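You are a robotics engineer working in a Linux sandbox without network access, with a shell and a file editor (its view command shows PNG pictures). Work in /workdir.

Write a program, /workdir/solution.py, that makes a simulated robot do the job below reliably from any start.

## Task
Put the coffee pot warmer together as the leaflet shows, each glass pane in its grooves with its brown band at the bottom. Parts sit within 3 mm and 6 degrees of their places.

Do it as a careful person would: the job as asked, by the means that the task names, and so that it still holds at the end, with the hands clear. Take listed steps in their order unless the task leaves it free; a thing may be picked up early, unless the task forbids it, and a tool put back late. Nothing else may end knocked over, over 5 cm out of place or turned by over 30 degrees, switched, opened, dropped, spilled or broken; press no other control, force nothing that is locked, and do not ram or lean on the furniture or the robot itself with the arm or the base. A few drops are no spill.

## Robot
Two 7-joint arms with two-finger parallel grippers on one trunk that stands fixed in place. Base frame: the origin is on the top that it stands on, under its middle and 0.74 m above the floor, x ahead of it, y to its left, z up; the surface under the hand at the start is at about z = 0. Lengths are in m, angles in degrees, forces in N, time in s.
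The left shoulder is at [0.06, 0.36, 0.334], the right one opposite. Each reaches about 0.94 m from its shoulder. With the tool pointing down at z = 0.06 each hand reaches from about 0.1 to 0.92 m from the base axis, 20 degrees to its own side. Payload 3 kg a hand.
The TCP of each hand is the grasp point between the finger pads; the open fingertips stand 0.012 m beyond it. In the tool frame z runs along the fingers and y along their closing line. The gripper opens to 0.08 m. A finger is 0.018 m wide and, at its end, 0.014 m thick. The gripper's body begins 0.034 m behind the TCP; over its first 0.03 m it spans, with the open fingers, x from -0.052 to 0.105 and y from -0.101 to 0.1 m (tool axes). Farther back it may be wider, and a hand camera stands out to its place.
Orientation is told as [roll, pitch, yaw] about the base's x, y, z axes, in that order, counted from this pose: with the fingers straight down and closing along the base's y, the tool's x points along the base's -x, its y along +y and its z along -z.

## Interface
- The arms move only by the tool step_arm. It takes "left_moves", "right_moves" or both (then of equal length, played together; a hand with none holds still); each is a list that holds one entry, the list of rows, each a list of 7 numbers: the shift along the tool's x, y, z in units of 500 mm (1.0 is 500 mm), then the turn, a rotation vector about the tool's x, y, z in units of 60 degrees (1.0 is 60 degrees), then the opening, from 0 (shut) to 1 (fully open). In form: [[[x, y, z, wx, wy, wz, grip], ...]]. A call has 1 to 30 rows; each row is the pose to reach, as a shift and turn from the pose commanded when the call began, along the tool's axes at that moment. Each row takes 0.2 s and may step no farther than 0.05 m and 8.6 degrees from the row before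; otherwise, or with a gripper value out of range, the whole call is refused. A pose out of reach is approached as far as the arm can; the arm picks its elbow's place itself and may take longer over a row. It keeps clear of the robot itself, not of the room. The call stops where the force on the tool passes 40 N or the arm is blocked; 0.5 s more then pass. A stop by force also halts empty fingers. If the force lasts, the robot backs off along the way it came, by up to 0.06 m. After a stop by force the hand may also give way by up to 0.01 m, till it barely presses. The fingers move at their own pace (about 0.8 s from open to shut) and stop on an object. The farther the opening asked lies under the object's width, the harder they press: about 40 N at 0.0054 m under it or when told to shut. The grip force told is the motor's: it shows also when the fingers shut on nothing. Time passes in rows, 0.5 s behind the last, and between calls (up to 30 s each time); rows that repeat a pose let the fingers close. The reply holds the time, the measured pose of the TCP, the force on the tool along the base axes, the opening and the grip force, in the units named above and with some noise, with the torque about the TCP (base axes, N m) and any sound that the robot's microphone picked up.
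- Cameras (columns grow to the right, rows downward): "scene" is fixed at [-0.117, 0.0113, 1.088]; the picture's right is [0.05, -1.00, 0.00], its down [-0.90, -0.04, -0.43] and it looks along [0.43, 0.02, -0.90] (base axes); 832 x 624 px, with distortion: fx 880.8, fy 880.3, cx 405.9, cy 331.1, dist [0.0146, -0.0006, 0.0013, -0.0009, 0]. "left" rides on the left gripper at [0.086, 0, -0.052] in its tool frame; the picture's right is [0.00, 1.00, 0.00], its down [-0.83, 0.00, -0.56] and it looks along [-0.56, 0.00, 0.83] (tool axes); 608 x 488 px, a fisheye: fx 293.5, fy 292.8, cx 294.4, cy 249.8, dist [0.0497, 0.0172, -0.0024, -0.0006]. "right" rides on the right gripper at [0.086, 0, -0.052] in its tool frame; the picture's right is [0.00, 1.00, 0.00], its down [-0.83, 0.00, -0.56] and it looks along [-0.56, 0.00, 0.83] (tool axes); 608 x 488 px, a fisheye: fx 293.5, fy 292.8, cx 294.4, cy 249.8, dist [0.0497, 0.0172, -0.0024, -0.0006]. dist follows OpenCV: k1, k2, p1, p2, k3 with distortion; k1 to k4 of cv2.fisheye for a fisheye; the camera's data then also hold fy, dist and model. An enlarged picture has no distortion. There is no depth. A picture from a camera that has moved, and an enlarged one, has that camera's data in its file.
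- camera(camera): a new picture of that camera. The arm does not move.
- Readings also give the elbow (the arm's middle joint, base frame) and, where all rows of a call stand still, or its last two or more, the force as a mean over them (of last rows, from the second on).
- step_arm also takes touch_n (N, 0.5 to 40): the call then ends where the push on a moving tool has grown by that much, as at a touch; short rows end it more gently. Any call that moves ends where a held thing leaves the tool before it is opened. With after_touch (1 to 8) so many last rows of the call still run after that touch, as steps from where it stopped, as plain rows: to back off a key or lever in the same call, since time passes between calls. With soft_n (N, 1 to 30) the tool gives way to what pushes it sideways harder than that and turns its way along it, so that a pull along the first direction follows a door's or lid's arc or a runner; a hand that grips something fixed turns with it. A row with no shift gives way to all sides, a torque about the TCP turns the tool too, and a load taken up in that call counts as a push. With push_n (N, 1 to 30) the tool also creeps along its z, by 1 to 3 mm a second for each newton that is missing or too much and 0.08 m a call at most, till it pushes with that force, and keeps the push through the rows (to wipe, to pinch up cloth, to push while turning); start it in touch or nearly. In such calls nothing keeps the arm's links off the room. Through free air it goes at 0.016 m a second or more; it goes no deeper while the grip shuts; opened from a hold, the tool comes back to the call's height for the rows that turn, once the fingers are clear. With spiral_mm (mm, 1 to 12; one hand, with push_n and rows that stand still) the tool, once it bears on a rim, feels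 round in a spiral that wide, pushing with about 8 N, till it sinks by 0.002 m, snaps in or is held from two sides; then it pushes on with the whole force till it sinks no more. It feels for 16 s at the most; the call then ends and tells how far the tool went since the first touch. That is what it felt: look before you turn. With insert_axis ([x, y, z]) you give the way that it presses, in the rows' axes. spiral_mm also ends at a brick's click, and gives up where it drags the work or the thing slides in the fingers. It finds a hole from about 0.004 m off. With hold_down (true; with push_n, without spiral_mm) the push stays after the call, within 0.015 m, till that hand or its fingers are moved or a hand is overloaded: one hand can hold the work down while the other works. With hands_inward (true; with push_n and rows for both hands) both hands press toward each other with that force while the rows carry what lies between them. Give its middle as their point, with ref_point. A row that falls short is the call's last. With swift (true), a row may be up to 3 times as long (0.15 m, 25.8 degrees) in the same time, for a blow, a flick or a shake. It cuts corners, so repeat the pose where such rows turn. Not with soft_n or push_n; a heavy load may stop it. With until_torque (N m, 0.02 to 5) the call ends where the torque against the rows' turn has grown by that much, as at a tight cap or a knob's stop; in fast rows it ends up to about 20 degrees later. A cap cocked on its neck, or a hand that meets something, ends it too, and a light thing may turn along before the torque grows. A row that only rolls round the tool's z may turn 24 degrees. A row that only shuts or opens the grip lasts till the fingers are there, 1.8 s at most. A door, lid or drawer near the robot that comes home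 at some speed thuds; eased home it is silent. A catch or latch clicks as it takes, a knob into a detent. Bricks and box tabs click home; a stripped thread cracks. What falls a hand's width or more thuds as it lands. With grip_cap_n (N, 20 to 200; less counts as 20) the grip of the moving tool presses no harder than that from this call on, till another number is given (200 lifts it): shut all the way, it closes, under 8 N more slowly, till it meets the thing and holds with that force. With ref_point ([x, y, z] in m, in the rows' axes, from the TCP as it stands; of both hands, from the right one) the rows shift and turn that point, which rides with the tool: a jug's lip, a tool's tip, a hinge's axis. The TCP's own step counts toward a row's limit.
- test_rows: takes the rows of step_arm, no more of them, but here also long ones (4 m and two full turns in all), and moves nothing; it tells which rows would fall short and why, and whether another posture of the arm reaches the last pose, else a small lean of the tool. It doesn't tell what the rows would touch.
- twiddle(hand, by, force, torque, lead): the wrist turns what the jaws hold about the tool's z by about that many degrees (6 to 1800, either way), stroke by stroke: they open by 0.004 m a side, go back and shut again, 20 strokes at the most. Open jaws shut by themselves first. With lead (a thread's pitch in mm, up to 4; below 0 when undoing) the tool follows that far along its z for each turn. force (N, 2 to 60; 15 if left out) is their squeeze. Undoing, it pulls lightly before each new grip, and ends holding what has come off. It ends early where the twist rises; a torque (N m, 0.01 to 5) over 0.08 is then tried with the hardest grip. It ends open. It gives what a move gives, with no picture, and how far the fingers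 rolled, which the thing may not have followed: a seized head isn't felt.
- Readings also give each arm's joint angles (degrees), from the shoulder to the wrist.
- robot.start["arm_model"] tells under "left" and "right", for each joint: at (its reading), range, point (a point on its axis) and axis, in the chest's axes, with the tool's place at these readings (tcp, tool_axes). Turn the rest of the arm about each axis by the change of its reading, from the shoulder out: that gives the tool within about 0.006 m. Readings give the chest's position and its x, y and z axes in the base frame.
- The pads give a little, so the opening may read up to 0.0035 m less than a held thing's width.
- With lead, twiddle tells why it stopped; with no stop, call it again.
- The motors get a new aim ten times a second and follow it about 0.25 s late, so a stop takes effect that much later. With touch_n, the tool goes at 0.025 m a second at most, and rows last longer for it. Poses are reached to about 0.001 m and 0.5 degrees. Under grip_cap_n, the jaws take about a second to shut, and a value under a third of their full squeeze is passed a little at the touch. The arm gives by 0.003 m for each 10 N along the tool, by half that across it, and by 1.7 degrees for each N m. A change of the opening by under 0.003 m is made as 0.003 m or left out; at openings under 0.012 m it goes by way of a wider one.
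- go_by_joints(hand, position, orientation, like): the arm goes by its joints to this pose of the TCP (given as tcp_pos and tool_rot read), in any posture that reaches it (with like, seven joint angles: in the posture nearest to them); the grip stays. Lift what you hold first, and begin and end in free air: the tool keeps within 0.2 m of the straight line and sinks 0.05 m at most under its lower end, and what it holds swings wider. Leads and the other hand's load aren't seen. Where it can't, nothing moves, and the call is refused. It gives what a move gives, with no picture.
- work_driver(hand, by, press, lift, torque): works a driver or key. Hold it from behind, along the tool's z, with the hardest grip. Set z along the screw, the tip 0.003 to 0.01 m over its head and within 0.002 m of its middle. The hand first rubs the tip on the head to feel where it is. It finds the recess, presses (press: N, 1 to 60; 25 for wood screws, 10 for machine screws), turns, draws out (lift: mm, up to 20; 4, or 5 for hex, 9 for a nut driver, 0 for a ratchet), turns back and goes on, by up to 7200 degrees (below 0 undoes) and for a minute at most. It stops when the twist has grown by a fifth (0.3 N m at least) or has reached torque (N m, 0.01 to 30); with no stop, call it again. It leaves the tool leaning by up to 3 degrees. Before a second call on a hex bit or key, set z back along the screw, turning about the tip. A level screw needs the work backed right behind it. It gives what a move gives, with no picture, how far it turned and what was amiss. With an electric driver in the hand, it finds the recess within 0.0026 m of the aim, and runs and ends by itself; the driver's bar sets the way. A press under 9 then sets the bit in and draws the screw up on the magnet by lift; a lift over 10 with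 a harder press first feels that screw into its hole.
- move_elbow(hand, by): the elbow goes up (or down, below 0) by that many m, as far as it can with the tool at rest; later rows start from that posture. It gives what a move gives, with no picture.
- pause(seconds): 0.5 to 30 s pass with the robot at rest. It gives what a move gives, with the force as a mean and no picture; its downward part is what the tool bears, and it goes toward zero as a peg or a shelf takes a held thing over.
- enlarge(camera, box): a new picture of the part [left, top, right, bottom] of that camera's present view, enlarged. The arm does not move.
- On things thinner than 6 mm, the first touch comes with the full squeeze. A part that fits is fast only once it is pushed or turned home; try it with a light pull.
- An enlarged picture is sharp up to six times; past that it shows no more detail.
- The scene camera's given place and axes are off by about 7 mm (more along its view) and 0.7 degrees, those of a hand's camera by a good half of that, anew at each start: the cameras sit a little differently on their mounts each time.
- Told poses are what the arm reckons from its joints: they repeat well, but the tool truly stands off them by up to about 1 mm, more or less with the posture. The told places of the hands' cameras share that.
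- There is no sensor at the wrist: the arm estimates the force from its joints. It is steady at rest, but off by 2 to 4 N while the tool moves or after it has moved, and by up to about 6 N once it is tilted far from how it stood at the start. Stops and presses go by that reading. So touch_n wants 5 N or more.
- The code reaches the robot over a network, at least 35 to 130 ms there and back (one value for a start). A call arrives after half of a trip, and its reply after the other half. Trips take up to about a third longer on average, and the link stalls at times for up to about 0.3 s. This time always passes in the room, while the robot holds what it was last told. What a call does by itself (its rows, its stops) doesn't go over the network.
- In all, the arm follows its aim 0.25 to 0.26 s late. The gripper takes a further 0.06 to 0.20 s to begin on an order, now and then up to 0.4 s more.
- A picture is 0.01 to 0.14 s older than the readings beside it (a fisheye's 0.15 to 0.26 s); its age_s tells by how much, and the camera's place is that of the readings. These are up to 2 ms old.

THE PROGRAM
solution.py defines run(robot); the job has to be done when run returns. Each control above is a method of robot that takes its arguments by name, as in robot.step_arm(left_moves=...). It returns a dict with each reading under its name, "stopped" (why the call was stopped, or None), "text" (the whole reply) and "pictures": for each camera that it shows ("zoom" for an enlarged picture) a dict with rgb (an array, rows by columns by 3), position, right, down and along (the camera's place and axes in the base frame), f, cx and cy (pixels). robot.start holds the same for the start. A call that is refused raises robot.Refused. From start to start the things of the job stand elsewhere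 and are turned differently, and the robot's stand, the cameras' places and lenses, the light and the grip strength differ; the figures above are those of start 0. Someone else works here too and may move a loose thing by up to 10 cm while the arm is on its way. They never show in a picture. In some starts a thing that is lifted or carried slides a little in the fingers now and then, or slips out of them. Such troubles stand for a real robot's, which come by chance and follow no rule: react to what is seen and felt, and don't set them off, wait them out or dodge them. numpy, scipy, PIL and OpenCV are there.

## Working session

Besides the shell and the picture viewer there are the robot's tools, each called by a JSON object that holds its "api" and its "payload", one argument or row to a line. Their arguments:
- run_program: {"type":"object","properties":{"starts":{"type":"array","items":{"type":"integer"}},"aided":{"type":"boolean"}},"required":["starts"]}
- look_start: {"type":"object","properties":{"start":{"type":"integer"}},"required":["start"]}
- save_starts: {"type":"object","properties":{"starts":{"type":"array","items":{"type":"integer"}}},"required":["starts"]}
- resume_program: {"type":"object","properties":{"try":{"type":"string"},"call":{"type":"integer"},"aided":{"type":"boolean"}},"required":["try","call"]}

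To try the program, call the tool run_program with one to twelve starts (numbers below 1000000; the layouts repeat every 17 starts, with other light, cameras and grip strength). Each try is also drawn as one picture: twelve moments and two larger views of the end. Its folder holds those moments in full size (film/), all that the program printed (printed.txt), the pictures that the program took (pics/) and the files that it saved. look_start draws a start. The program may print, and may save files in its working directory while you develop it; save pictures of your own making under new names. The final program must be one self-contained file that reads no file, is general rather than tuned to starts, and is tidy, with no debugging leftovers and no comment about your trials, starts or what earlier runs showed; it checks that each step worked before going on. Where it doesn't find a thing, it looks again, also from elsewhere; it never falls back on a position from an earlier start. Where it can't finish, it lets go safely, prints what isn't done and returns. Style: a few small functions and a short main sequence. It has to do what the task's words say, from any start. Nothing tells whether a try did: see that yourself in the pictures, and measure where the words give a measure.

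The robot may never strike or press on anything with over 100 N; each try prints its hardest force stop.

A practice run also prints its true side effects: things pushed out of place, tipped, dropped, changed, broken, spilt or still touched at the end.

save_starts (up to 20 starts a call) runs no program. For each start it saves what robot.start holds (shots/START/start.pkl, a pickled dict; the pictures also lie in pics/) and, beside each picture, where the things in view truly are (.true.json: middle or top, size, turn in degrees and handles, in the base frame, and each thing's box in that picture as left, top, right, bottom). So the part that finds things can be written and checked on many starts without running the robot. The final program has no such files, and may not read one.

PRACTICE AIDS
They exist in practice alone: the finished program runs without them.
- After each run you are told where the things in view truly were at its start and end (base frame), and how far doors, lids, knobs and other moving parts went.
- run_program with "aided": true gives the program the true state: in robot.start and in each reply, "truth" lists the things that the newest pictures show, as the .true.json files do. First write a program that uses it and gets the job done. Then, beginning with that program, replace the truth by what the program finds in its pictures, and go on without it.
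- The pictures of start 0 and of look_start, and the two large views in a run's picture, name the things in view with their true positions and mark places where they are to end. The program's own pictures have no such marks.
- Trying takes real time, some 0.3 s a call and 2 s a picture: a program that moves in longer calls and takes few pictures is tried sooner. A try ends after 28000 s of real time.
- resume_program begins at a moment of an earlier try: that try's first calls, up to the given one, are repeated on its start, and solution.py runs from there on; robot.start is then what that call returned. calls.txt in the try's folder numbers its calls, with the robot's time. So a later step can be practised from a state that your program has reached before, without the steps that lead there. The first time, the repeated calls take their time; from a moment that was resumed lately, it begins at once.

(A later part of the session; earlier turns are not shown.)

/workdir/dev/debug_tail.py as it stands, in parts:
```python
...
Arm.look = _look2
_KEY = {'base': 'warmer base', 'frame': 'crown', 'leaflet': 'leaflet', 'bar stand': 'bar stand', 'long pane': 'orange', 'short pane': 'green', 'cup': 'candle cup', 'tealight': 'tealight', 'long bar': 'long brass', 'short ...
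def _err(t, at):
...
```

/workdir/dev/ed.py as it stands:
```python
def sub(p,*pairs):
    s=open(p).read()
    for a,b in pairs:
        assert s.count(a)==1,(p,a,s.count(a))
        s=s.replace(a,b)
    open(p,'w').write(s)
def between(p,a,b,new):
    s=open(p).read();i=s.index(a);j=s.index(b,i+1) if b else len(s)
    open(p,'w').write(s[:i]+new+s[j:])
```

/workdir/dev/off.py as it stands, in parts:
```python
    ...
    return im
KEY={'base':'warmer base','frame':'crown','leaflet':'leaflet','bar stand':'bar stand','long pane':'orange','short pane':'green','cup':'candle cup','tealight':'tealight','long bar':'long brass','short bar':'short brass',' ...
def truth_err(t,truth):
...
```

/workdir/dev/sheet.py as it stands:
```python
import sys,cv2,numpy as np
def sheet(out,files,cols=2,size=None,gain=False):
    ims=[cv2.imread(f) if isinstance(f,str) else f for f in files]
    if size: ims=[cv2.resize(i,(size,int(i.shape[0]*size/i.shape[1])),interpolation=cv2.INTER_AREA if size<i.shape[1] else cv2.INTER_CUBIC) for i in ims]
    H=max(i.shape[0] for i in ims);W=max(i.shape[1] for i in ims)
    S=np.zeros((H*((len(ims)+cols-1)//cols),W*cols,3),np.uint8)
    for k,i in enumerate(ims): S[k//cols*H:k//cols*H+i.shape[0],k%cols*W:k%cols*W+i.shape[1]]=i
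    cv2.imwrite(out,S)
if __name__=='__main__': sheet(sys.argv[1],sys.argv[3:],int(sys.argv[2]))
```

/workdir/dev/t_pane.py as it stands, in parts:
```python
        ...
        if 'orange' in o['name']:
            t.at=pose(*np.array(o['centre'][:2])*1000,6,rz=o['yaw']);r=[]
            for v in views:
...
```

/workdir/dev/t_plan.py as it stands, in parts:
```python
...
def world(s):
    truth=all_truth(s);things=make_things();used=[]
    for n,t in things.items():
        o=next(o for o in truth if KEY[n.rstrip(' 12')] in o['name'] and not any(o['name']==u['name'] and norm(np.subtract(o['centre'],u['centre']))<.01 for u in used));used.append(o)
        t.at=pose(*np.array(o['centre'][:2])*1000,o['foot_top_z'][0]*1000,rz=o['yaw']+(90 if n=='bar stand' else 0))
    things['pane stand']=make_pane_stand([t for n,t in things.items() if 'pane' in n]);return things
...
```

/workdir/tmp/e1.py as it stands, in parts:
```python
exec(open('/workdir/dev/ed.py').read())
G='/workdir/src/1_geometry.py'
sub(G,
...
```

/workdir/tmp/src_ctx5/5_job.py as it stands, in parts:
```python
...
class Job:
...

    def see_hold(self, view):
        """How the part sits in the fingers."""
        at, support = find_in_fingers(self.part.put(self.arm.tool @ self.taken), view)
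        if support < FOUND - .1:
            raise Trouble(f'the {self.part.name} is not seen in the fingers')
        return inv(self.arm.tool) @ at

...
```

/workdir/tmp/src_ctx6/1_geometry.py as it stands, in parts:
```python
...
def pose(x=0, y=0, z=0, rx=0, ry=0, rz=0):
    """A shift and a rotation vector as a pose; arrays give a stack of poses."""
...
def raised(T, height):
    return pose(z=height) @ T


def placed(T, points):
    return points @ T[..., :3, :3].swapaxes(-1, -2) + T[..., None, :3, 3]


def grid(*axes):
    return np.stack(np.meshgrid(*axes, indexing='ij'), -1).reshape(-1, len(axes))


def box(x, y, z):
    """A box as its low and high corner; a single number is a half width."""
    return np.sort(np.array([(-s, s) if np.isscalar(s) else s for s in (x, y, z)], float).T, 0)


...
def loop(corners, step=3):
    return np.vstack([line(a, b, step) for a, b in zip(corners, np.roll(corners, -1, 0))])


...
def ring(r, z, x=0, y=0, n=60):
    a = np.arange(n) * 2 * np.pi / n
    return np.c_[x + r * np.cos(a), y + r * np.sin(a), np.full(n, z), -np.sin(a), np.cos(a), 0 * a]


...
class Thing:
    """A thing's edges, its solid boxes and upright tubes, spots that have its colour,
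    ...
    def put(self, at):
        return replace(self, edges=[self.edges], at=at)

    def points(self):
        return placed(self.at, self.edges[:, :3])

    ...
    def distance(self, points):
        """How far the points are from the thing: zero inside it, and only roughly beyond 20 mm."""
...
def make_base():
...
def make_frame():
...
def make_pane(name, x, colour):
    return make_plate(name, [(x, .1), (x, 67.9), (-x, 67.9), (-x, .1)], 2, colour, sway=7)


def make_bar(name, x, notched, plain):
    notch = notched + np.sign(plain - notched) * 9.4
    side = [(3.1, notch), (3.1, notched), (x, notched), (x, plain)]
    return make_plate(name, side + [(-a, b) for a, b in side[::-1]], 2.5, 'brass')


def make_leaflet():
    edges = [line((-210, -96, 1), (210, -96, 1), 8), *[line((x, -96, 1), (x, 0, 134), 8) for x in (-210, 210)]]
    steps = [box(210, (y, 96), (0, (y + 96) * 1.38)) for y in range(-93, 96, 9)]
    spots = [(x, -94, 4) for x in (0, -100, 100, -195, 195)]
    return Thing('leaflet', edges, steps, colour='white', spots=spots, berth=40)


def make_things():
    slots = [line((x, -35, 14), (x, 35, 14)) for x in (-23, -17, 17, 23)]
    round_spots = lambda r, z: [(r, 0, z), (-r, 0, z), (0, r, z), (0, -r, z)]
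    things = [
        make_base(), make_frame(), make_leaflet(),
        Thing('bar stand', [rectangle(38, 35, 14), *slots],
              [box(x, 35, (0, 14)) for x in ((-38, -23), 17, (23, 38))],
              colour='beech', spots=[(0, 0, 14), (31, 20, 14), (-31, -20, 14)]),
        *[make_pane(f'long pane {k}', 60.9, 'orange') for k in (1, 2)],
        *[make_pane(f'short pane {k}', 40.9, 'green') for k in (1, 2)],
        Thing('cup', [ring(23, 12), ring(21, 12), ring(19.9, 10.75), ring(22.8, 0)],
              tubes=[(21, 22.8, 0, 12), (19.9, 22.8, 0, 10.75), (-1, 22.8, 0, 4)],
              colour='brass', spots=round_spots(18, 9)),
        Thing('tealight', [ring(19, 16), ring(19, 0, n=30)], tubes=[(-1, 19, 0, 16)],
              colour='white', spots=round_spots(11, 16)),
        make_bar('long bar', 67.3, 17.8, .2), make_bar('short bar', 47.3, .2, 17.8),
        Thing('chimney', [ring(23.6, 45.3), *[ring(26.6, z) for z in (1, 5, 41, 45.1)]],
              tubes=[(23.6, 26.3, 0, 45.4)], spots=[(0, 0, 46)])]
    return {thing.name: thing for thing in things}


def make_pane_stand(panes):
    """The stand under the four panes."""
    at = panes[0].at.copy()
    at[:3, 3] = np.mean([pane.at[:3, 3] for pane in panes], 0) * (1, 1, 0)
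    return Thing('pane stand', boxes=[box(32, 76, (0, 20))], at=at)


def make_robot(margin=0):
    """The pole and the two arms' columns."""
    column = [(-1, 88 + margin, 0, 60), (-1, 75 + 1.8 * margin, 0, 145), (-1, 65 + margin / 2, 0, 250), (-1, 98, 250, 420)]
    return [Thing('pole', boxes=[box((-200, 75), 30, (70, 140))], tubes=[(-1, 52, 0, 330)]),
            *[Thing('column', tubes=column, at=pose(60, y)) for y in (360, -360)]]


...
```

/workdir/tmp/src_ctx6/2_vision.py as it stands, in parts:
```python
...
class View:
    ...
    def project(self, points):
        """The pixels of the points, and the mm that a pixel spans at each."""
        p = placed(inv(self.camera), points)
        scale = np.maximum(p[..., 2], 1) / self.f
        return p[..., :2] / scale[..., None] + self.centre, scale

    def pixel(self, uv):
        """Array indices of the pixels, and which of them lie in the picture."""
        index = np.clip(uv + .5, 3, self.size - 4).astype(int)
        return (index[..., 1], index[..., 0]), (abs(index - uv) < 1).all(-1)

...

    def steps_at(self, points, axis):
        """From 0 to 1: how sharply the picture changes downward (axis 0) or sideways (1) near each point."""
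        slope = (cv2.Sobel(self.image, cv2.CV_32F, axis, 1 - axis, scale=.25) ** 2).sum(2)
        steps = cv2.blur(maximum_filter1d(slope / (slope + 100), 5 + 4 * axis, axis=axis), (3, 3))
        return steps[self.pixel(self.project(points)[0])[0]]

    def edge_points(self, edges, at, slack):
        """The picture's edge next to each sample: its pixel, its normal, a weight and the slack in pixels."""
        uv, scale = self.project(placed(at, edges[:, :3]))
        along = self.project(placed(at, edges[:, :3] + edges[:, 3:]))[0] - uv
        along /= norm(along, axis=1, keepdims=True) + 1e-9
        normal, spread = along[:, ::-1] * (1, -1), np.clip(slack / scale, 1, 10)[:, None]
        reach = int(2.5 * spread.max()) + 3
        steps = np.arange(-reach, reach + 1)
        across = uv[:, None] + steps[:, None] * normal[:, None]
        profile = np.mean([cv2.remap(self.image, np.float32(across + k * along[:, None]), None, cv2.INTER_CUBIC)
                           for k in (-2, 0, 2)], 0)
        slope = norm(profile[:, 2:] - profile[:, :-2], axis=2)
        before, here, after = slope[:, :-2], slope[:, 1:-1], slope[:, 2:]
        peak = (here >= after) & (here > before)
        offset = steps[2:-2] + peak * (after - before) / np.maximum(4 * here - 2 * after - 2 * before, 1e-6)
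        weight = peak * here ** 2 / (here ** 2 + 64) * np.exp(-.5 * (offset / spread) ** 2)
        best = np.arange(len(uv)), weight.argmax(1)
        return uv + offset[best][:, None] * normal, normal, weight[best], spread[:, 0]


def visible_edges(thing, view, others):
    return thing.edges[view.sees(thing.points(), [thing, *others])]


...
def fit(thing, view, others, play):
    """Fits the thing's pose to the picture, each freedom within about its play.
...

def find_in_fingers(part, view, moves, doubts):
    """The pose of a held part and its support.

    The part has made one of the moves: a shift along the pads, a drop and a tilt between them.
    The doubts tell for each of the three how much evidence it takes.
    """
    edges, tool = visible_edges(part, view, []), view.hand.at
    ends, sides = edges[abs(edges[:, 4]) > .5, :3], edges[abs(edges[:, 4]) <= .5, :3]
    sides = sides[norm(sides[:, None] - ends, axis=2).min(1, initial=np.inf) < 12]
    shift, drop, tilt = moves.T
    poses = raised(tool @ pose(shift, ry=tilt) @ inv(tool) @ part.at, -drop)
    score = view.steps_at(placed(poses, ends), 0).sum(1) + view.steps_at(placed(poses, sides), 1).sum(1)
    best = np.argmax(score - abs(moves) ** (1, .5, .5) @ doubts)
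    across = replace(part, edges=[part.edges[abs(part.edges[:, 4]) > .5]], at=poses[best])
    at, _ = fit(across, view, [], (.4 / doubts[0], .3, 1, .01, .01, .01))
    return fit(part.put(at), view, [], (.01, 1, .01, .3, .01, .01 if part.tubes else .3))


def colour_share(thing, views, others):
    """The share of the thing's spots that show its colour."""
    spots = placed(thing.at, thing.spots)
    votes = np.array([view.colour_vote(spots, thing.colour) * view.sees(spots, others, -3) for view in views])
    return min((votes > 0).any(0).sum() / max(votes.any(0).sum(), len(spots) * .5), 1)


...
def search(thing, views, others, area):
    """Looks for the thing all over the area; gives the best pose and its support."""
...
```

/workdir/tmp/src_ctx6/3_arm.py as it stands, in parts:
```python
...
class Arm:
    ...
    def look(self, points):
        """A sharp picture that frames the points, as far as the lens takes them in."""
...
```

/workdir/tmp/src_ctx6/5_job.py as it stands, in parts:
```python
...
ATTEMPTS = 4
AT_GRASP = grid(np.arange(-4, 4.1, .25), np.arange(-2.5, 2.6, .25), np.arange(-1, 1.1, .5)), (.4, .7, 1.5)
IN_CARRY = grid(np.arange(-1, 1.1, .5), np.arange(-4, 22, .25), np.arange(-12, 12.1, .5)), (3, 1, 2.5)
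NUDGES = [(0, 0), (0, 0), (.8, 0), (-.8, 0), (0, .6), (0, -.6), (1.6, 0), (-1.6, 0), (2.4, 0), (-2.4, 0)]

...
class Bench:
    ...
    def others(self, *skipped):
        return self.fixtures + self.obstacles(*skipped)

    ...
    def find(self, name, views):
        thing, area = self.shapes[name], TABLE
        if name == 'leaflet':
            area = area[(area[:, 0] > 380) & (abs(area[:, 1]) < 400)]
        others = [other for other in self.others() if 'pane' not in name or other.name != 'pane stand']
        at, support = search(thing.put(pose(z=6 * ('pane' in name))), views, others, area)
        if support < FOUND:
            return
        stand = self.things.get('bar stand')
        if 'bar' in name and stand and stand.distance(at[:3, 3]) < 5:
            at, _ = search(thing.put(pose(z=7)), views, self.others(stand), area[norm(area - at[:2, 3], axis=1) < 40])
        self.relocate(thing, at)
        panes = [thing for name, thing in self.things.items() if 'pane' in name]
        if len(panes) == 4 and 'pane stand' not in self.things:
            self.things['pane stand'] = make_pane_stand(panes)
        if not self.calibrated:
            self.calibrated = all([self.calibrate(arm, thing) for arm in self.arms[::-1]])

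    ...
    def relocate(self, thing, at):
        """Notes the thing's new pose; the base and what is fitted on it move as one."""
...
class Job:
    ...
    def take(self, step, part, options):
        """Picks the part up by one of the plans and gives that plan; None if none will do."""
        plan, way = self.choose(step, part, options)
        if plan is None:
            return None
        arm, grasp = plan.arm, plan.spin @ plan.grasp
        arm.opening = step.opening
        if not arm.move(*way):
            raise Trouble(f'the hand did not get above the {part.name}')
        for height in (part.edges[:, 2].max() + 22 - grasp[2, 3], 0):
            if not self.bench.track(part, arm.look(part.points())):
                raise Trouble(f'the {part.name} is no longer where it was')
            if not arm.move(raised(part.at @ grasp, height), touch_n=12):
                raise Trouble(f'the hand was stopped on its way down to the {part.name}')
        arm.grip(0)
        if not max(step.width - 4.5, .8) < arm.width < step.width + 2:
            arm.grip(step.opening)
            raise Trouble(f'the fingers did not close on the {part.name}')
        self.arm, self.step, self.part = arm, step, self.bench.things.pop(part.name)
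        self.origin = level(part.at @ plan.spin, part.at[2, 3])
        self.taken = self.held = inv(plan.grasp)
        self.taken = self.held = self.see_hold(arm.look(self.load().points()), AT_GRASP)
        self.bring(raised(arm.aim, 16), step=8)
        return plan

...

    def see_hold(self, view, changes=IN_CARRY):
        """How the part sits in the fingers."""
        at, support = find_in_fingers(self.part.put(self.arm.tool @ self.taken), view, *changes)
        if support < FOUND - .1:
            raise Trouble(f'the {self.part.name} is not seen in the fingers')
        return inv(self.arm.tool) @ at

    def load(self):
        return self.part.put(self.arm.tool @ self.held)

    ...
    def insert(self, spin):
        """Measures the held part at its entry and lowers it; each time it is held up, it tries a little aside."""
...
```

View /workdir/tmp/show.png

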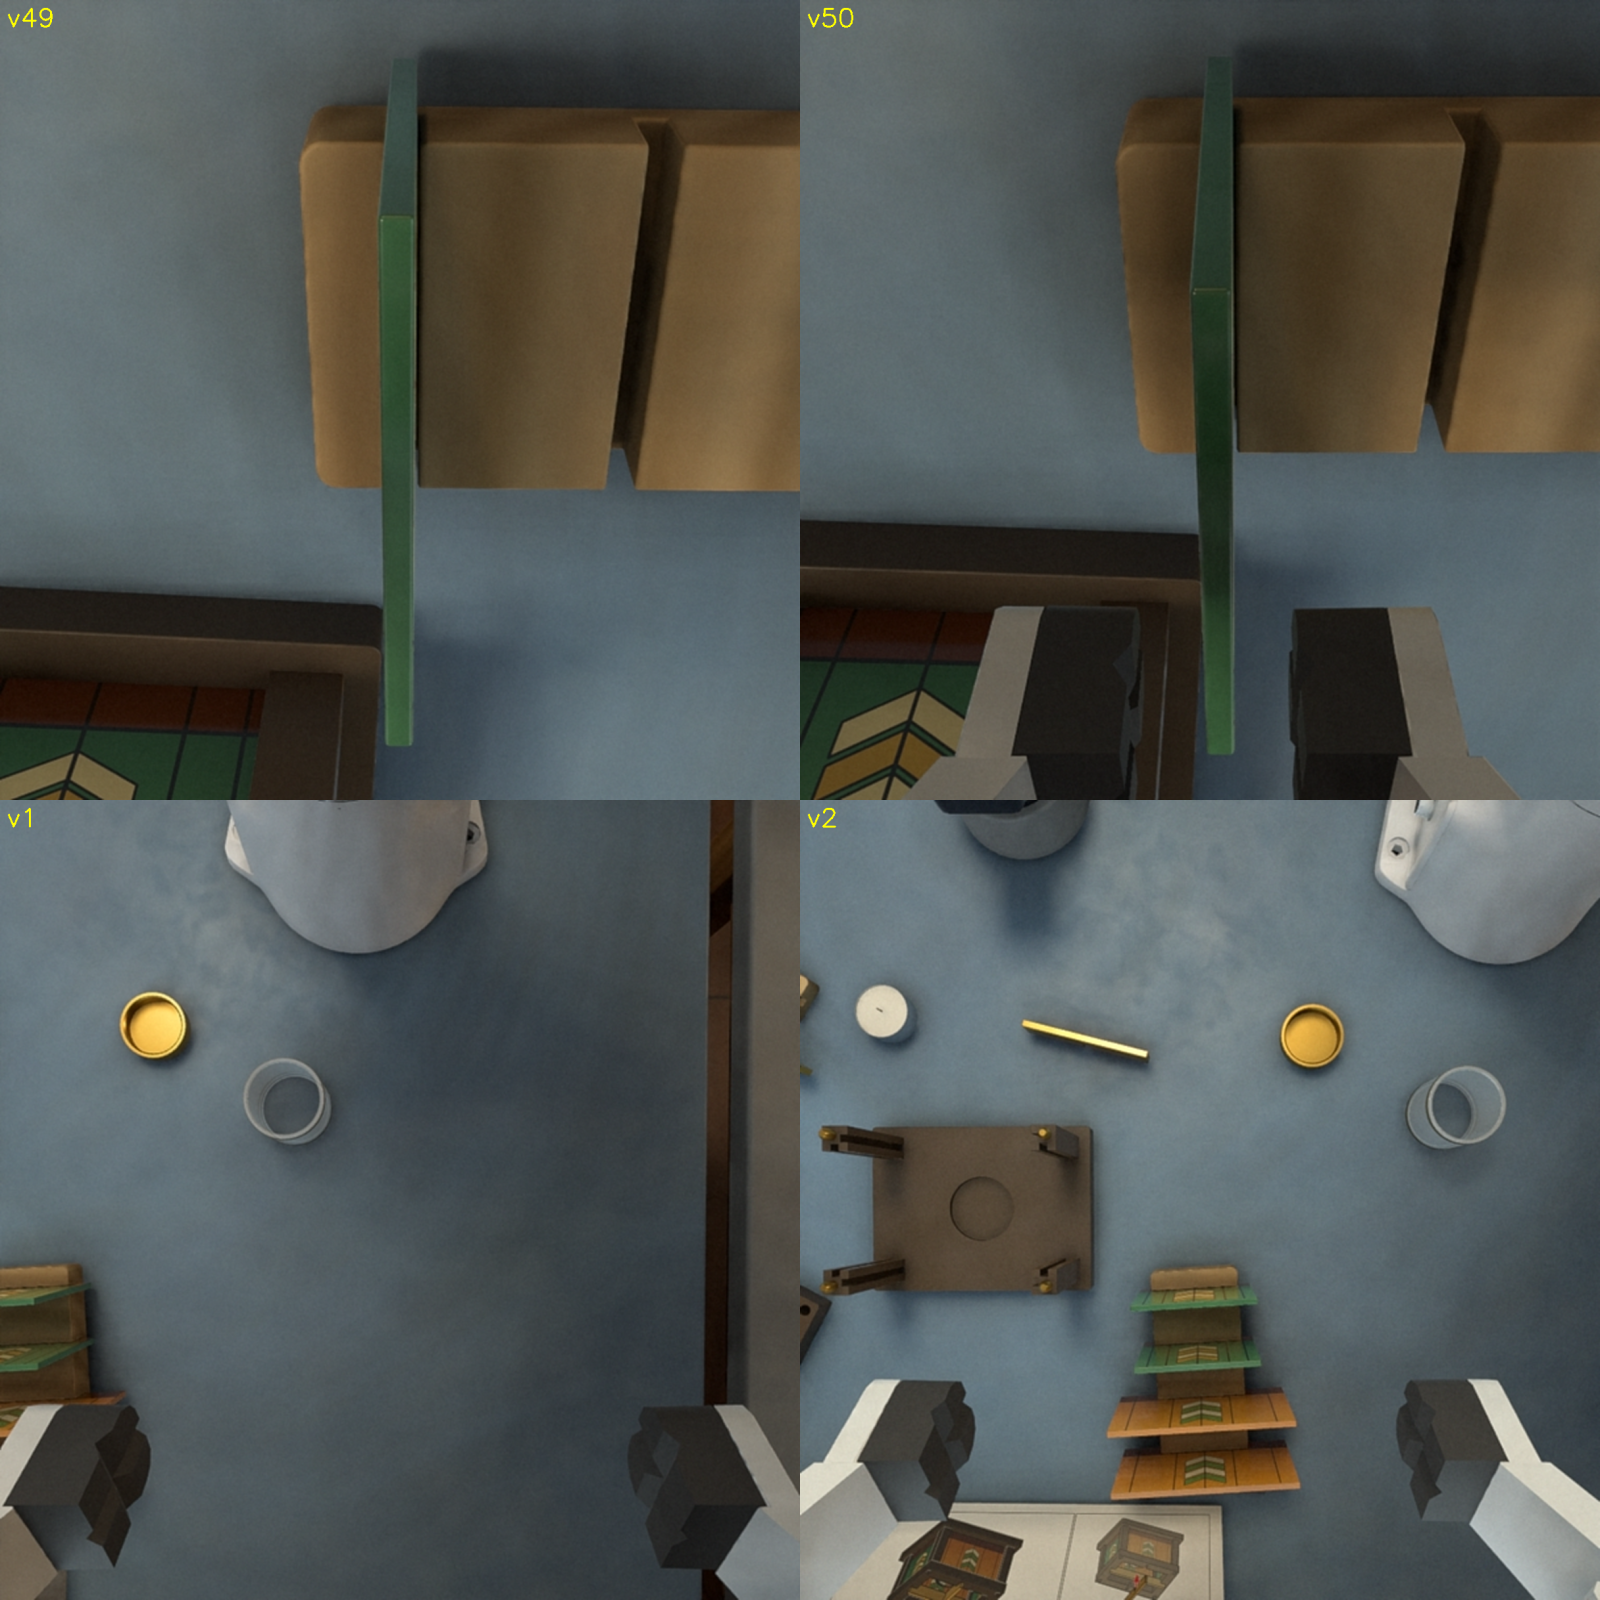

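```bash
cd /workdir; export OMP_NUM_THREADS=1; cat dev/t_search.py
python - <<'E'
import sys; sys.path.insert(0,'dev')
from ed import *
p='src/1_geometry.py'
between(p,"def make_things():","def make_robot(",'''def make_stand(name, x, y, z, slots):
    """A beech block with slots that run along x."""
    sides = [-y, *[slot + side for slot in slots for side in (-3, 3)], y]
    blocks = list(zip(sides[::2], sides[1::2]))
    edges = [loop([(x, a, z), (x, b, z), (-x, b, z), (-x, a, z)]) for a, b in blocks]
    return Thing(name, edges, [box(x, block, (0, z)) for block in blocks], colour='beech',
                 spots=[(k * x, np.mean(block), z) for k in (0, .6) for block in blocks])


def make_things():
    round_spots = lambda r, z: [(r, 0, z), (-r, 0, z), (0, r, z), (0, -r, z)]
    things = [
        make_base(), make_frame(), make_leaflet(),
        *[make_pane(f'long pane {k}', 60.9, 'orange') for k in (1, 2)],
        *[make_pane(f'short pane {k}', 40.9, 'green') for k in (1, 2)],
        make_stand('pane stand', 32, 76, 20, (-60, -20, 20, 60)), make_stand('bar stand', 35, 38, 14, (-20, 20)),
        Thing('cup', [ring(23, 12), ring(21, 12), ring(19.9, 10.75), ring(22.8, 0)],
              tubes=[(21, 22.8, 0, 12), (19.9, 22.8, 0, 10.75), (-1, 22.8, 0, 4)],
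              colour='brass', spots=round_spots(18, 9)),
        Thing('tealight', [ring(19, 16), ring(19, 0, n=30)], tubes=[(-1, 19, 0, 16)],
              colour='white', spots=round_spots(11, 16)),
        make_bar('long bar', 67.3, 17.8, .2), make_bar('short bar', 47.3, .2, 17.8),
        Thing('chimney', [ring(23.6, 45.3), *[ring(26.6, z) for z in (1, 5, 41, 45.1)]],
              tubes=[(23.6, 26.3, 0, 45.4)], spots=[(0, 0, 46)])]
    return {thing.name: thing for thing in things}


''')
p='src/2_vision.py'
between(p,"    def steps_at(","    def edge_points(",'''    def level_edges(self, points):
        """From 0 to 1: how clearly a short level edge shows at each point."""
        slope = norm(cv2.blur(cv2.Sobel(self.image, cv2.CV_32F, 0, 1, scale=.125), (7, 1)), axis=2)
        ridge = np.maximum(slope - cv2.blur(slope, (1, 11)), 0) ** 2
        index, inside = self.pixel(self.project(points)[0])
        return np.where(inside, maximum_filter1d(ridge / (ridge + 2.25), 3, axis=0)[index], .2)

''')
between(p,"def find_in_fingers(","def colour_share(",'''def finger_slips(n=4000):
    """Moves of a part in the fingers (along the pads, down, a tilt) and their odds: it stays, slides or pivots."""
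    random = np.random.default_rng(0)
    moves = [random.normal(0, spread, (n, 3)) + np.outer(random.random(n), (0, slide, 0))
             for spread, slide in (((1, 1, .35), 0), ((1, 1, .5), 20), ((3, 3, 5), 6))]
    return np.vstack(moves), np.repeat((.8, .15, .05), n)


def find_in_fingers(part, view):
    """The pose of a held part that may have slipped since it was taken, and its support."""
    sideways = np.array((.01, 1, .01, .5, .01, .01 if part.tubes else .5))
    part, tool = part.put(fit(part, view, [], sideways)[0]), view.hand.at
    moved = lambda move: raised(tool @ pose(move[..., 0], ry=move[..., 2]) @ inv(tool) @ part.at, -move[..., 1])
    edges, (moves, odds) = visible_edges(part, view, []), finger_slips()
    across = edges[abs(edges[:, 4]) > .9, :3]
    odds = odds * np.exp(.75 * view.level_edges(placed(moved(moves), across[::len(across) // 41 + 1])).sum(1))
    median = [values[order][np.searchsorted(np.cumsum(odds[order]), odds.sum() / 2)]
              for values, order in zip(moves.T, np.argsort(moves.T))]
    move = np.average(moves, 0, odds * (norm(moves - median, axis=1) < 3) + 1e-12)
    return fit(part.put(moved(move)), view, [], (1, 1, 1, 1, 1, .01) if part.tubes else sideways)


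''')
p='src/5_job.py'
sub(p,("""AT_GRASP = grid(np.arange(-4, 4.1, .25), np.arange(-2.5, 2.6, .25), np.arange(-1, 1.1, .5)), (.4, .7, 1.5)
IN_CARRY = grid(np.arange(-1, 1.1, .5), np.arange(-4, 22, .25), np.arange(-12, 12.1, .5)), (3, 1, 2.5)
""",""),
("""        others = [other for other in self.others() if 'pane' not in name or other.name != 'pane stand']
        at, support = search(thing.put(pose(z=6 * ('pane' in name))), views, others, area)
""","""        at, support = search(thing.put(pose(z=6 if thing.sway else 0)), views, self.others(), area)
"""),
("if 'bar' in name and stand and stand.distance(at[:3, 3]) < 5:","if name.endswith('bar') and stand and stand.distance(at[:3, 3]) < 5:"),
("""        panes = [thing for name, thing in self.things.items() if 'pane' in name]
        if len(panes) == 4 and 'pane stand' not in self.things:
            self.things['pane stand'] = make_pane_stand(panes)
""",""),
("        self.taken = self.held = self.see_hold(arm.look(self.load().points()), AT_GRASP)\n",""),
("def see_hold(self, view, changes=IN_CARRY):","def see_hold(self, view):"),(", view, *changes)",", view)"))
E
grep -n "pane stand\|make_pane_stand" -r dev src | cut -c1-160
```

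```text
exec(open('/workdir/dev/off.py').read())
for s in map(int,sys.argv[1:]):
    arms={};t0=time.time();views=[load(f'{sdir(s)}/survey{k}.pkl',arms) for k in range(4)];truth=all_truth(s)
    things=make_things();area=grid(np.arange(-20,620,3.),np.arange(-620,570,3.));known=make_robot();out=[]
    for n,t in things.items():
        t1=time.time()
        if 'pane' in n: t.at=pose(z=6)
        t.at,sup=search(t,views,known,area[(area[:,0]>380)&(abs(area[:,1])<400)] if n=='leaflet' else area)
        if n=='base':
            for h,a in arms.items():
                cv=[load(f'{sdir(s)}/cal_{h}{k}.pkl',arms) for k in range(3) if os.path.exists(f'{sdir(s)}/cal_{h}{k}.pkl')]
                f=[settle(t,v,[],(15,15,12,0,0,2),(3,3,5,.5,.5,2)) for v in cv]
                m,at=mount_error(cv,np.array([x[0] for x in f]));f0=f;a.mount=a.mount@m
                f=[settle(t.put(at),v,[],(2,2,2,0,0,0),(3,3,5,.5,.5,2)) for v in cv];m2,at=mount_error(cv,np.array([x[0] for x in f]));a.mount=a.mount@m2;_=f[0][0];su=np.ptp([twist(x[0]) for x in f],axis=0)
                if min(x[1] for x in f0+f)<.6 or su[:3].max()>.6: print(h,len(cv),np.array([x[1] for x in f]),su,twist(m),truth_err(t.put(at),truth))
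            t.at=at
        if n=='short pane 2': known.append(make_pane_stand([things[k] for k in things if 'pane' in k]))
        known.append(t);e=truth_err(t,truth)
        out.append(f'{n[:7]}:{sup:.2f}'+(f'/{norm(e[:3]):.1f}' if e is not None else '/?')+f'/{time.time()-t1:.0f}s'+('!!!!' if e is not None and norm(e[:3])>5 else ''))
    print(s,' '.join(o for o in out if '!' in o and 'leaf' not in o or float(o.split(':')[1][:4])<.58),f'{time.time()-t0:.0f}s',flush=True)
    sheet(f'/workdir/tmp/s{s}.png',[overlay(v,list(things.values())) for v in views],2,900)
dev/t_plan.py:8:    things['pane stand']=make_pane_stand([t for n,t in things.items() if 'pane' in n]);return things
dev/t_search.py:17:        if n=='short pane 2': known.append(make_pane_stand([things[k] for k in things if 'pane' in k]))
src/1_geometry.py:226:        make_stand('pane stand', 32, 76, 20, (-60, -20, 20, 60)), make_stand('bar stand', 35, 38, 14, (-20, 20)),
```

```bash
cd /workdir; export OMP_NUM_THREADS=1
sed -i "s/^    things\['pane stand'\]=make_pane_stand.*/    return things/; s/+(90 if n=='bar stand' else 0)//" dev/t_plan.py
sed -i "/make_pane_stand/d; s/if 'pane' in n: t.at/if t.sway: t.at/; s/f'{n\[:7\]}:/f'{n[:10]}:/; s/float(o.split(':')\[1\]\[:4\])<.58/float(o.split(':')[1][:4])<.58 or 'stand' in o/" dev/t_search.py
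sed -i "s/KEY={'base'/KEY={'pane stand':'pane stand','base'/" dev/off.py; sed -i "s/_KEY = {'base'/_KEY = {'pane stand': 'pane stand', 'base'/" dev/debug_tail.py
(python dev/t_search.py 0 1 2 3 4 5 6 7 8 > tmp/i1.txt 2>&1 &  python dev/t_search.py 9 10 11 12 13 14 15 16 > tmp/i2.txt 2>&1; wait); grep -v "^left\|^right" tmp/i1.txt tmp/i2.txt -h
```

```text
0 pane stand:0.12/396.1/2s!!!! bar stand:0.08/342.5/1s!!!! long bar:0.46/469.2/3s!!!! 38s
1 pane stand:0.21/402.9/2s!!!! bar stand:0.07/138.4/1s!!!! cup:0.25/326.9/1s!!!! 34s
2 pane stand:0.10/384.3/2s!!!! bar stand:0.00/352.2/0s!!!! short bar:0.23/361.2/2s!!!! 35s
3 base:0.46/0.8/9s short pane:0.58/6.6/1s!!!! pane stand:0.15/479.4/2s!!!! bar stand:0.71/2.1/2s short bar:0.39/234.7/2s!!!! 39s
4 pane stand:0.19/391.6/2s!!!! bar stand:0.04/244.8/1s!!!! short bar:0.60/360.1/2s!!!! 32s
5 pane stand:0.07/237.3/2s!!!! bar stand:0.70/1.0/2s 40s
6 pane stand:0.07/393.3/2s!!!! bar stand:0.00/300.0/0s!!!! 35s
7 pane stand:0.11/206.9/2s!!!! bar stand:0.71/1.8/2s 30s
8 pane stand:0.13/186.6/3s!!!! bar stand:0.75/2.9/2s 34s
9 pane stand:0.11/193.2/3s!!!! bar stand:0.70/4.7/2s 44s
10 long pane :0.42/40.6/3s!!!! pane stand:0.30/1.6/3s bar stand:0.70/1.5/2s 40s
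11 pane stand:0.15/420.4/2s!!!! bar stand:0.00/385.4/0s!!!! short bar:0.39/110.3/3s!!!! 39s
12 pane stand:0.14/413.9/2s!!!! bar stand:0.06/396.7/0s!!!! long bar:0.31/458.5/2s!!!! 37s
13 pane stand:0.03/250.4/1s!!!! bar stand:0.68/0.9/2s 39s
14 pane stand:0.19/388.8/2s!!!! bar stand:0.17/180.5/1s!!!! 38s
15 pane stand:0.13/408.4/2s!!!! bar stand:0.00/300.0/0s!!!! short bar:0.46/310.1/2s!!!! 32s
16 pane stand:0.09/371.6/1s!!!! bar stand:0.27/7.7/1s!!!! 29s
```

```bash
cd /workdir; export OMP_NUM_THREADS=1; cp tmp/src_ctx6/1_geometry.py src/1_geometry.py
python - <<'E'
import sys; sys.path.insert(0,'dev')
from ed import *
p='src/5_job.py'
sub(p,("""        at, support = search(thing.put(pose(z=6 if thing.sway else 0)), views, self.others(), area)
""","""        others = [other for other in self.others() if 'pane' not in name or other.name != 'pane stand']
        at, support = search(thing.put(pose(z=6 * ('pane' in name))), views, others, area)
"""),
("""        self.relocate(thing, at)
        if not self.calibrated:""","""        self.relocate(thing, at)
        panes = [thing for name, thing in self.things.items() if 'pane' in name]
        if len(panes) == 4 and 'pane stand' not in self.things:
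            self.things['pane stand'] = make_pane_stand(panes)
        if not self.calibrated:"""))
sub('dev/t_plan.py',("    return things","    things['pane stand']=make_pane_stand([t for n,t in things.items() if 'pane' in n]);return things"),("rz=o['yaw'])","rz=o['yaw']+(90 if n=='bar stand' else 0))"))
sub('dev/t_search.py',("        known.append(t);","        if n=='short pane 2': known.append(make_pane_stand([things[k] for k in things if 'pane' in k]))\n        known.append(t);"),(" or 'stand' in o",""))
E
grep -h "NOTE moved" runs/01[3-7]*/log.txt | cut -c1-140 | awk 'length($0)>0' | head -40; grep -c "no longer" runs/01[3-7]*/log.txt | grep -v ":0"
```

```text
[127s c58] NOTE moved brass candle cup [157. 165.   6.] [ 0.  0. 16.] tilt 0 yaw -114.0
[176s c90] NOTE moved white tealight [169.  -2.   8.] [ 0.  0. 16.] tilt 0 yaw 174.0
[223s c123] NOTE moved short glass chimney [263. 312.  23.] [ 0.  0. 16.] tilt 0 yaw -156.0
[468s c311] NOTE moved bronze crown frame [ 423. -300.    8.] [-1.  1. 16.] tilt 0 yaw -48.0
[500s c340] NOTE moved long brass grate bar [ 238. -291.    9.] [ 0.  0. 16.] tilt 0 yaw -35.0
[536s c369] NOTE moved short brass grate bar [132. -56.   9.] [ 0.  0. 17.] tilt 0 yaw -174.0
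[269s c112] NOTE moved short glass chimney [106. -18.  23.] [ 0.  0. 16.] tilt 0 yaw 33.0
[313s c138] NOTE moved long brass grate bar [230. -73.   9.] [ 0.  0. 16.] tilt 0 yaw -85.0
[338s c152] NOTE moved leaflet [613. -31. 133.] [ 61. -52.   0.] tilt 0 yaw -92.0
[364s c165] NOTE moved brass candle cup [ 177. -123.    6.] [ 0.  1. 16.] tilt 0 yaw 169.0
[402s c194] NOTE moved white tealight [480. 245.   8.] [ 0.  0. 16.] tilt 0 yaw -81.0
[448s c226] NOTE moved short glass chimney [164. 120.  23.] [ 1.  0. 16.] tilt 0 yaw -12.0
[130s c58] NOTE moved brass candle cup [290. 287.   6.] [ 0.  0. 16.] tilt 0 yaw -101.0
[271s c118] NOTE moved white tealight [ 78. 149.   8.] [ 0. -1. 16.] tilt 0 yaw 104.0
[335s c147] NOTE moved short glass chimney [158. 174.  23.] [ 1. -1. 16.] tilt 0 yaw -162.0
[714s c313] NOTE moved bronze crown frame [ 438. -228.    8.] [-1.  1. 16.] tilt 0 yaw 101.0
[130s c58] NOTE moved long brass grate bar [132. -49.   9.] [-1. -1. 16.] tilt 0 yaw 44.0
[177s c84] NOTE moved brass candle cup [475. -28.   6.] [ 0.  1. 17.] tilt 0 yaw -157.0
[228s c115] NOTE moved white tealight [ 85. 103.   8.] [ 1.  0. 16.] tilt 0 yaw -38.0
[268s c145] NOTE moved short glass chimney [275. 256.  23.] [ 0.  0. 16.] tilt 0 yaw 28.0
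[570s c369] NOTE moved bronze crown frame [ 307. -420.    8.] [-1.  0. 16.] tilt 0 yaw -99.0
[608s c398] NOTE moved long brass grate bar [ 432. -255.    9.] [ 0.  0. 16.] tilt 0 yaw 0.0
[646s c428] NOTE moved short brass grate bar [  49. -157.    9.] [ 0.  0. 16.] tilt 0 yaw -97.0
[121s c56] NOTE moved brass candle cup [116. -34.   6.] [-1.  0. 16.] tilt 0 yaw 146.0
[185s c84] NOTE moved white tealight [494.  83.   8.] [ 0.  1. 16.] tilt 0 yaw -170.0
[263s c115] NOTE moved short glass chimney [315. 189.  23.] [ 1.  0. 17.] tilt 0 yaw 5.0
[144s c63] NOTE moved long brass grate bar [ 45. -99.   9.] [ 0.  0. 16.] tilt 0 yaw 2.0
[188s c89] NOTE moved brass candle cup [178.  72.   7.] [ 0.  0. 16.] tilt 0 yaw -21.0
[233s c120] NOTE moved white tealight [486. 248.   8.] [ 0. -1. 16.] tilt 0 yaw 105.0
[280s c152] NOTE moved short glass chimney [277. 177.  23.] [ 0.  0. 16.] tilt 0 yaw -145.0
[605s c362] NOTE moved bronze crown frame [ 460. -258.    8.] [-1.  0. 16.] tilt 0 yaw -91.0
[648s c394] NOTE moved long brass grate bar [314. 331.   9.] [ 0. -1. 16.] tilt 0 yaw 1.0
[691s c426] NOTE moved short brass grate bar [ 191. -113.    9.] [ 1.  0. 16.] tilt 0 yaw 58.0
[129s c58] NOTE moved brass candle cup [292. 417.   6.] [ 0. -1. 17.] tilt 0 yaw -54.0
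[173s c88] NOTE moved white tealight [451. -38.   8.] [ 0. -1. 17.] tilt 0 yaw -156.0
[228s c125] NOTE moved short glass chimney [478. 323.  23.] [ 0.  0. 16.] tilt 0 yaw 179.0
[129s c58] NOTE moved brass candle cup [432.  75.   6.] [ 0. -1. 17.] tilt 0 yaw -64.0
[176s c99] NOTE moved white tealight [206. 369.   8.] [ 0.  0. 16.] tilt 0 yaw -15.0
[275s c157] NOTE moved short glass chimney [379. 404.  23.] [-1.  0. 16.] tilt 0 yaw 63.0
[148s c77] NOTE moved short brass grate bar [ 203. -380.    9.] [3. 4. 0.] tilt 0 yaw 143.0
runs/013_start1/log.txt:2
runs/013_start4/log.txt:2
runs/015_start36/log.txt:1
runs/015_start43/log.txt:1
runs/015_start44/log.txt:2
runs/015_start48/log.txt:3
runs/016_start51/log.txt:1
runs/016_start52/log.txt:2
runs/016_start54/log.txt:1
runs/016_start57/log.txt:4
runs/016_start60/log.txt:1
runs/016_start61/log.txt:1
runs/017_start66/log.txt:1
runs/017_start67/log.txt:1
runs/017_start71/log.txt:3
```

```bash
cd /workdir; grep "NOTE moved" runs/01[3-7]*/log.txt | python3 -c "
import sys,re
for l in sys.stdin:
    m=re.findall(r'\[([-\d. ]+)\]',l.split('moved')[1]); d=[float(x) for x in m[1].split()]
    if (d[0]**2+d[1]**2)**.5>12 and abs(d[2])<3: print(l[5:150].rstrip().replace('/log.txt',''))
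" | head -30
```

```text
013_start1:[338s c152] NOTE moved leaflet [613. -31. 133.] [ 61. -52.   0.] tilt 0 yaw -92.0
015_start44:[179s c95] NOTE moved brass candle cup [226. 128.   6.] [-25.  77.   0.] tilt 0 yaw -69.0
016_start51:[489s c295] NOTE moved bronze crown frame [ 422. -301.    8.] [-31. -75.   0.] tilt 0 yaw -48.0
016_start54:[136s c68] NOTE moved brass candle cup [475. -28.   6.] [-43.  29.   0.] tilt 0 yaw -160.0
016_start60:[628s c380] NOTE moved brass candle cup [ 266. -124.   16.] [54. 82.  0.] tilt 0 yaw -169.0
016_start60:[628s c380] NOTE moved white tealight [ 265. -124.   22.] [55. 82.  0.] tilt 0 yaw 53.0
016_start60:[628s c380] NOTE moved short glass chimney [ 266. -125.   37.] [54. 84.  0.] tilt 0 yaw 100.0
016_start60:[628s c380] NOTE moved bronze crown frame [ 266. -123.   92.] [54. 81.  0.] tilt 0 yaw 127.0
016_start60:[642s c389] NOTE moved bronze warmer base [ 266. -124.   47.] [54. 82.  0.] tilt 0 yaw -53.0
016_start60:[642s c389] NOTE moved beech pane stand [301.  52.  10.] [ 3. 43.  0.] tilt 0 yaw -106.0
016_start60:[642s c389] NOTE moved leaflet [541. -35. 133.] [16.  3.  0.] tilt 0 yaw -91.0
016_start61:[146s c72] NOTE moved white tealight [ 78. 240.   8.] [-46. -20.   0.] tilt 0 yaw -169.0
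017_start66:[155s c65] NOTE moved brass candle cup [474. 362.   6.] [ 47. -24.   0.] tilt 0 yaw -67.0
```

```bash
cd /workdir; awk '/TOOK chimney/{f=1} f{print} /FITTED chimney/{exit}' runs/017_start64/log.txt | cut -c1-150 | head -44; for d in runs/017_start6[3567] runs/017_start7*; do echo $d; awk '/TOOK chimney/{f=1} f&&/move/{print} /grip/&&f{exit}' $d/log.txt | cut -c14-120|head -6; done
```

```text
[238s c133] TOOK chimney ('left', np.float64(8.3), np.float64(135.0), array([ -0.62,   0.  ,  41.61,   0.  , -12.  ,   0.  ]))
[244s c136]   v28 find_in_fingers chimney 0.61 d[ 0.08 -0.03  0.24 -0.07 -0.   -0.  ] err[0.4 1.7 1.1] tilt1
[244s c136]   v28 settle base 0.76 d[-0.14  0.04 -0.11 -0.04 -0.01  0.07] err[ 0.4 -0.2 -4.9] tilt0
[252s c140]   v29 find_in_fingers chimney 0.63 d[ 0.12 -0.26  0.04 -0.18  0.   -0.  ] err[-0.4  0.8  1.6] tilt1
[252s c140]   v29 settle base 0.72 d[-0.07 -0.01  0.06  0.11 -0.02  0.04] err[ 0.3 -0.2 -4.8] tilt0
[254s c141]     move True z70.3 off[-0.45 -0.08  0.47] goal F[-0.8, 1.3, -1.0] w51.8
[256s c142]     move True z66.3 off[-0.25  0.22 -0.33] goal F[-1.1, 1.2, -1.3] w51.8
[257s c143]     move True z57.3 off[ 0.15  0.02 -0.03] goal F[-1.3, 1.5, -1.3] w51.8
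[258s c144]     move True z53.3 off[0.45 0.12 3.07] goal F[-3.2, 5.1, 6.6] w51.8
[259s c145] NOTE retry chimney
[263s c148]   v30 find_in_fingers chimney 0.60 d[ 0.12  0.18  0.26 -0.02  0.   -0.  ] err[0.8 0.9 0.9] tilt1
[263s c148]   v30 settle base 0.73 d[ 0.11  0.22 -0.23 -0.1   0.03 -0.05] err[ 0.6 -0.3 -5. ] tilt0
[271s c152]   v31 find_in_fingers chimney 0.63 d[ 0.31 -0.06  0.03 -0.05  0.    0.  ] err[0.5 0.5 0.7] tilt1
[271s c152]   v31 settle base 0.72 d[ 0.04 -0.19  0.03  0.08 -0.02  0.07] err[ 0.3 -0.3 -5. ] tilt0
[273s c153]     move True z70.1 off[ 0.39 -0.27  0.59] goal F[-0.1, 0.1, -1.3] w51.8
[275s c154]     move True z66.1 off[-0.21  0.03  0.29] goal F[0.5, 0.6, -1.9] w51.8
[276s c155]     move True z57.1 off[-0.11 -0.07  0.09] goal F[0.4, 0.9, -0.3] w51.8
[277s c156]     move True z53.1 off[0.29 0.03 3.09] goal F[-1.5, 3.4, 6.3] w51.8
[278s c157] NOTE retry chimney
[283s c160]   v32 find_in_fingers chimney 0.65 d[ 0.15 -0.05 -0.05 -0.    0.    0.  ] err[0.6 1.2 1.2] tilt1
[283s c160]   v32 settle base 0.73 d[-0.29 -0.05 -0.09 -0.09  0.05 -0.07] err[ 0.3 -0.1 -5.1] tilt0
[290s c164]   v33 find_in_fingers chimney 0.64 d[ 0.16 -0.18  0.19 -0.1   0.    0.  ] err[0.2 0.4 1.7] tilt1
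[290s c164]   v33 settle base 0.72 d[ 0.09  0.18  0.31  0.1  -0.05  0.04] err[ 0.4 -0.1 -4.8] tilt0
[293s c165]     move True z70.6 off[ 0.12  0.4  -0.25] goal F[-0.9, 1.0, -0.2] w51.8
[294s c166]     move True z66.6 off[-0.18  0.3   0.05] goal F[-0.2, 1.4, -0.6] w51.8
[295s c167]     move True z57.6 off[-0.18 -0.1   0.05] goal F[-0.2, 0.6, -1.5] w51.8
[296s c168]     move True z53.6 off[0.02 0.3  3.05] goal F[-1.3, 4.5, 5.2] w51.8
[297s c169] NOTE retry chimney
[302s c172]   v34 find_in_fingers chimney 0.56 d[ 0.06 -0.2   0.02 -0.11  0.01 -0.  ] err[0.7 1.3 0.8] tilt2
[302s c172]   v34 settle base 0.73 d[-0.1  -0.06 -0.35 -0.1   0.03 -0.04] err[ 0.4 -0.  -5.1] tilt0
[310s c176]   v35 find_in_fingers chimney 0.60 d[ 0.03 -0.22  0.17 -0.1   0.01 -0.  ] err[0.2 1.1 1.4] tilt2
[310s c176]   v35 settle base 0.73 d[ 0.25 -0.1   0.22  0.1  -0.06  0.01] err[ 0.3 -0.2 -4.9] tilt0
[312s c177]     move True z70.4 off[-0.4   0.02  0.36] goal F[-0.6, 0.2, -0.1] w51.8
[313s c178]     move True z66.4 off[-0.5  -0.18  0.36] goal F[0.4, 0.4, -0.1] w51.8
[314s c179]     move True z57.4 off[-0.7  -0.48 -0.04] goal F[-0.1, -0.2, -1.0] w51.8
[315s c180]     move True z53.4 off[-0.1  -0.98  3.16] goal F[-0.7, 0.0, 4.3] w51.8
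[316s c181] NOTE retry chimney
[321s c184]   v36 find_in_fingers chimney 0.59 d[ 0.05 -0.28  0.23 -0.15  0.01 -0.  ] err[-0.1  1.   1. ] tilt2
[321s c184]   v36 settle base 0.74 d[-0.29 -0.2  -0.   -0.09  0.06 -0.  ] err[ 0.1  0.  -4.9] tilt0
[328s c188]   v37 find_in_fingers chimney 0.61 d[ 0.08 -0.05  0.28 -0.13  0.   -0.  ] err[0.6 1.4 1.1] tilt2
[328s c188]   v37 settle base 0.74 d[ 0.23  0.07 -0.02  0.08 -0.04  0.04] err[ 0.2 -0.2 -4.9] tilt0
[331s c189]     move True z70.2 off[-0.13 -0.12 -0.71] goal F[0.3, 0.2, -0.9] w51.8
[332s c190]     move True z66.2 off[-0.33 -0.22 -0.11] goal F[0.3, 0.2, -1.6] w51.8
[333s c191]     move True z57.2 off[-0.53 -0.52 -0.51] goal F[0.2, 1.4, -1.3] w51.8
runs/017_start63
   move True z70.3 off[0.44 0.49 0.47] goal F[-0.6, -0.7, 1.3] w52.0
   move True z66.3 off[0.64 0.29 0.37] goal F[-0.1, -1.2, -0.2] w52.0
   move True z57.3 off[0.14 0.19 0.07] goal F[0.0, -0.7, 1.5] w52.0
   move True z53.3 off[0.44 0.09 0.77] goal F[0.4, -0.8, 2.0] w52.0
runs/017_start65
   move True z71.6 off[ 0.09  0.66 -0.06] goal F[1.7, -2.8, 1.2] w52.2
   move True z67.6 off[-0.01  0.46 -0.26] goal F[1.7, -1.0, 1.1] w52.2
   move True z58.6 off[ 0.49  0.66 -0.16] goal F[0.4, -2.5, 1.2] w52.2
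   move True z54.6 off[0.49 0.96 1.84] goal F[0.6, -2.7, 7.0] w52.2
runs/017_start66
   move True z73.1 off[ 0.51 -0.56 -0.36] goal F[-0.6, 1.4, 1.6] w52.5
   move True z69.1 off[ 0.21 -0.46 -0.16] goal F[-0.2, 1.1, 1.5] w52.5
   move True z60.1 off[ 0.01 -0.66  0.04] goal F[-0.6, 0.7, 1.9] w52.5
   move True z56.1 off[ 0.11 -0.66  1.74] goal F[-0.7, 1.4, 5.9] w52.5
runs/017_start67
   move True z70.2 off[-0.4   0.06  0.59] goal F[0.4, -0.5, 0.2] w52.3
   move True z66.2 off[-0.1  -0.14 -0.01] goal F[-0.6, -0.2, 0.1] w52.3
   move True z57.2 off[-0.2  -0.04  0.29] goal F[0.0, -0.9, 1.0] w52.3
   move True z53.2 off[0.3  0.46 0.99] goal F[-0.5, -0.4, 3.2] w52.3
runs/017_start71
   move True z69.7 off[-0.4  -0.17  0.38] goal F[-1.1, 0.6, 1.0] w52.5
   move True z65.7 off[-0.   -0.07  0.48] goal F[-1.1, 0.7, 1.3] w52.5
   move True z56.7 off[ 0.2  -0.47 -0.12] goal F[-0.8, 0.2, 1.8] w52.5
   move True z52.7 off[0.4  0.03 2.08] goal F[-1.2, -0.5, 6.8] w52.5
runs/017_start74
   move True z69.5 off[-0.02  0.41  0.27] goal F[0.9, -0.5, 1.3] w52.6
   move True z65.5 off[-0.32  0.51 -0.63] goal F[1.8, -1.1, 2.2] w52.6
   move True z56.5 off[-0.22  0.41 -0.23] goal F[1.2, 0.3, 2.6] w52.6
   move True z52.5 off[-0.12 -0.09  1.07] goal F[1.1, 0.1, 5.6] w52.6
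runs/017_start77
   move True z71.2 off[-0.19  0.27  0.23] goal F[-2.7, 1.9, -0.6] w52.5
   move True z67.2 off[-0.29  0.27  0.23] goal F[-3.1, 1.8, -0.5] w52.5
   move True z58.2 off[ 0.31  0.17 -0.17] goal F[-2.5, 1.6, 0.1] w52.5
   move True z54.2 off[0.21 0.17 0.83] goal F[-2.6, 0.8, 3.7] w52.5
```

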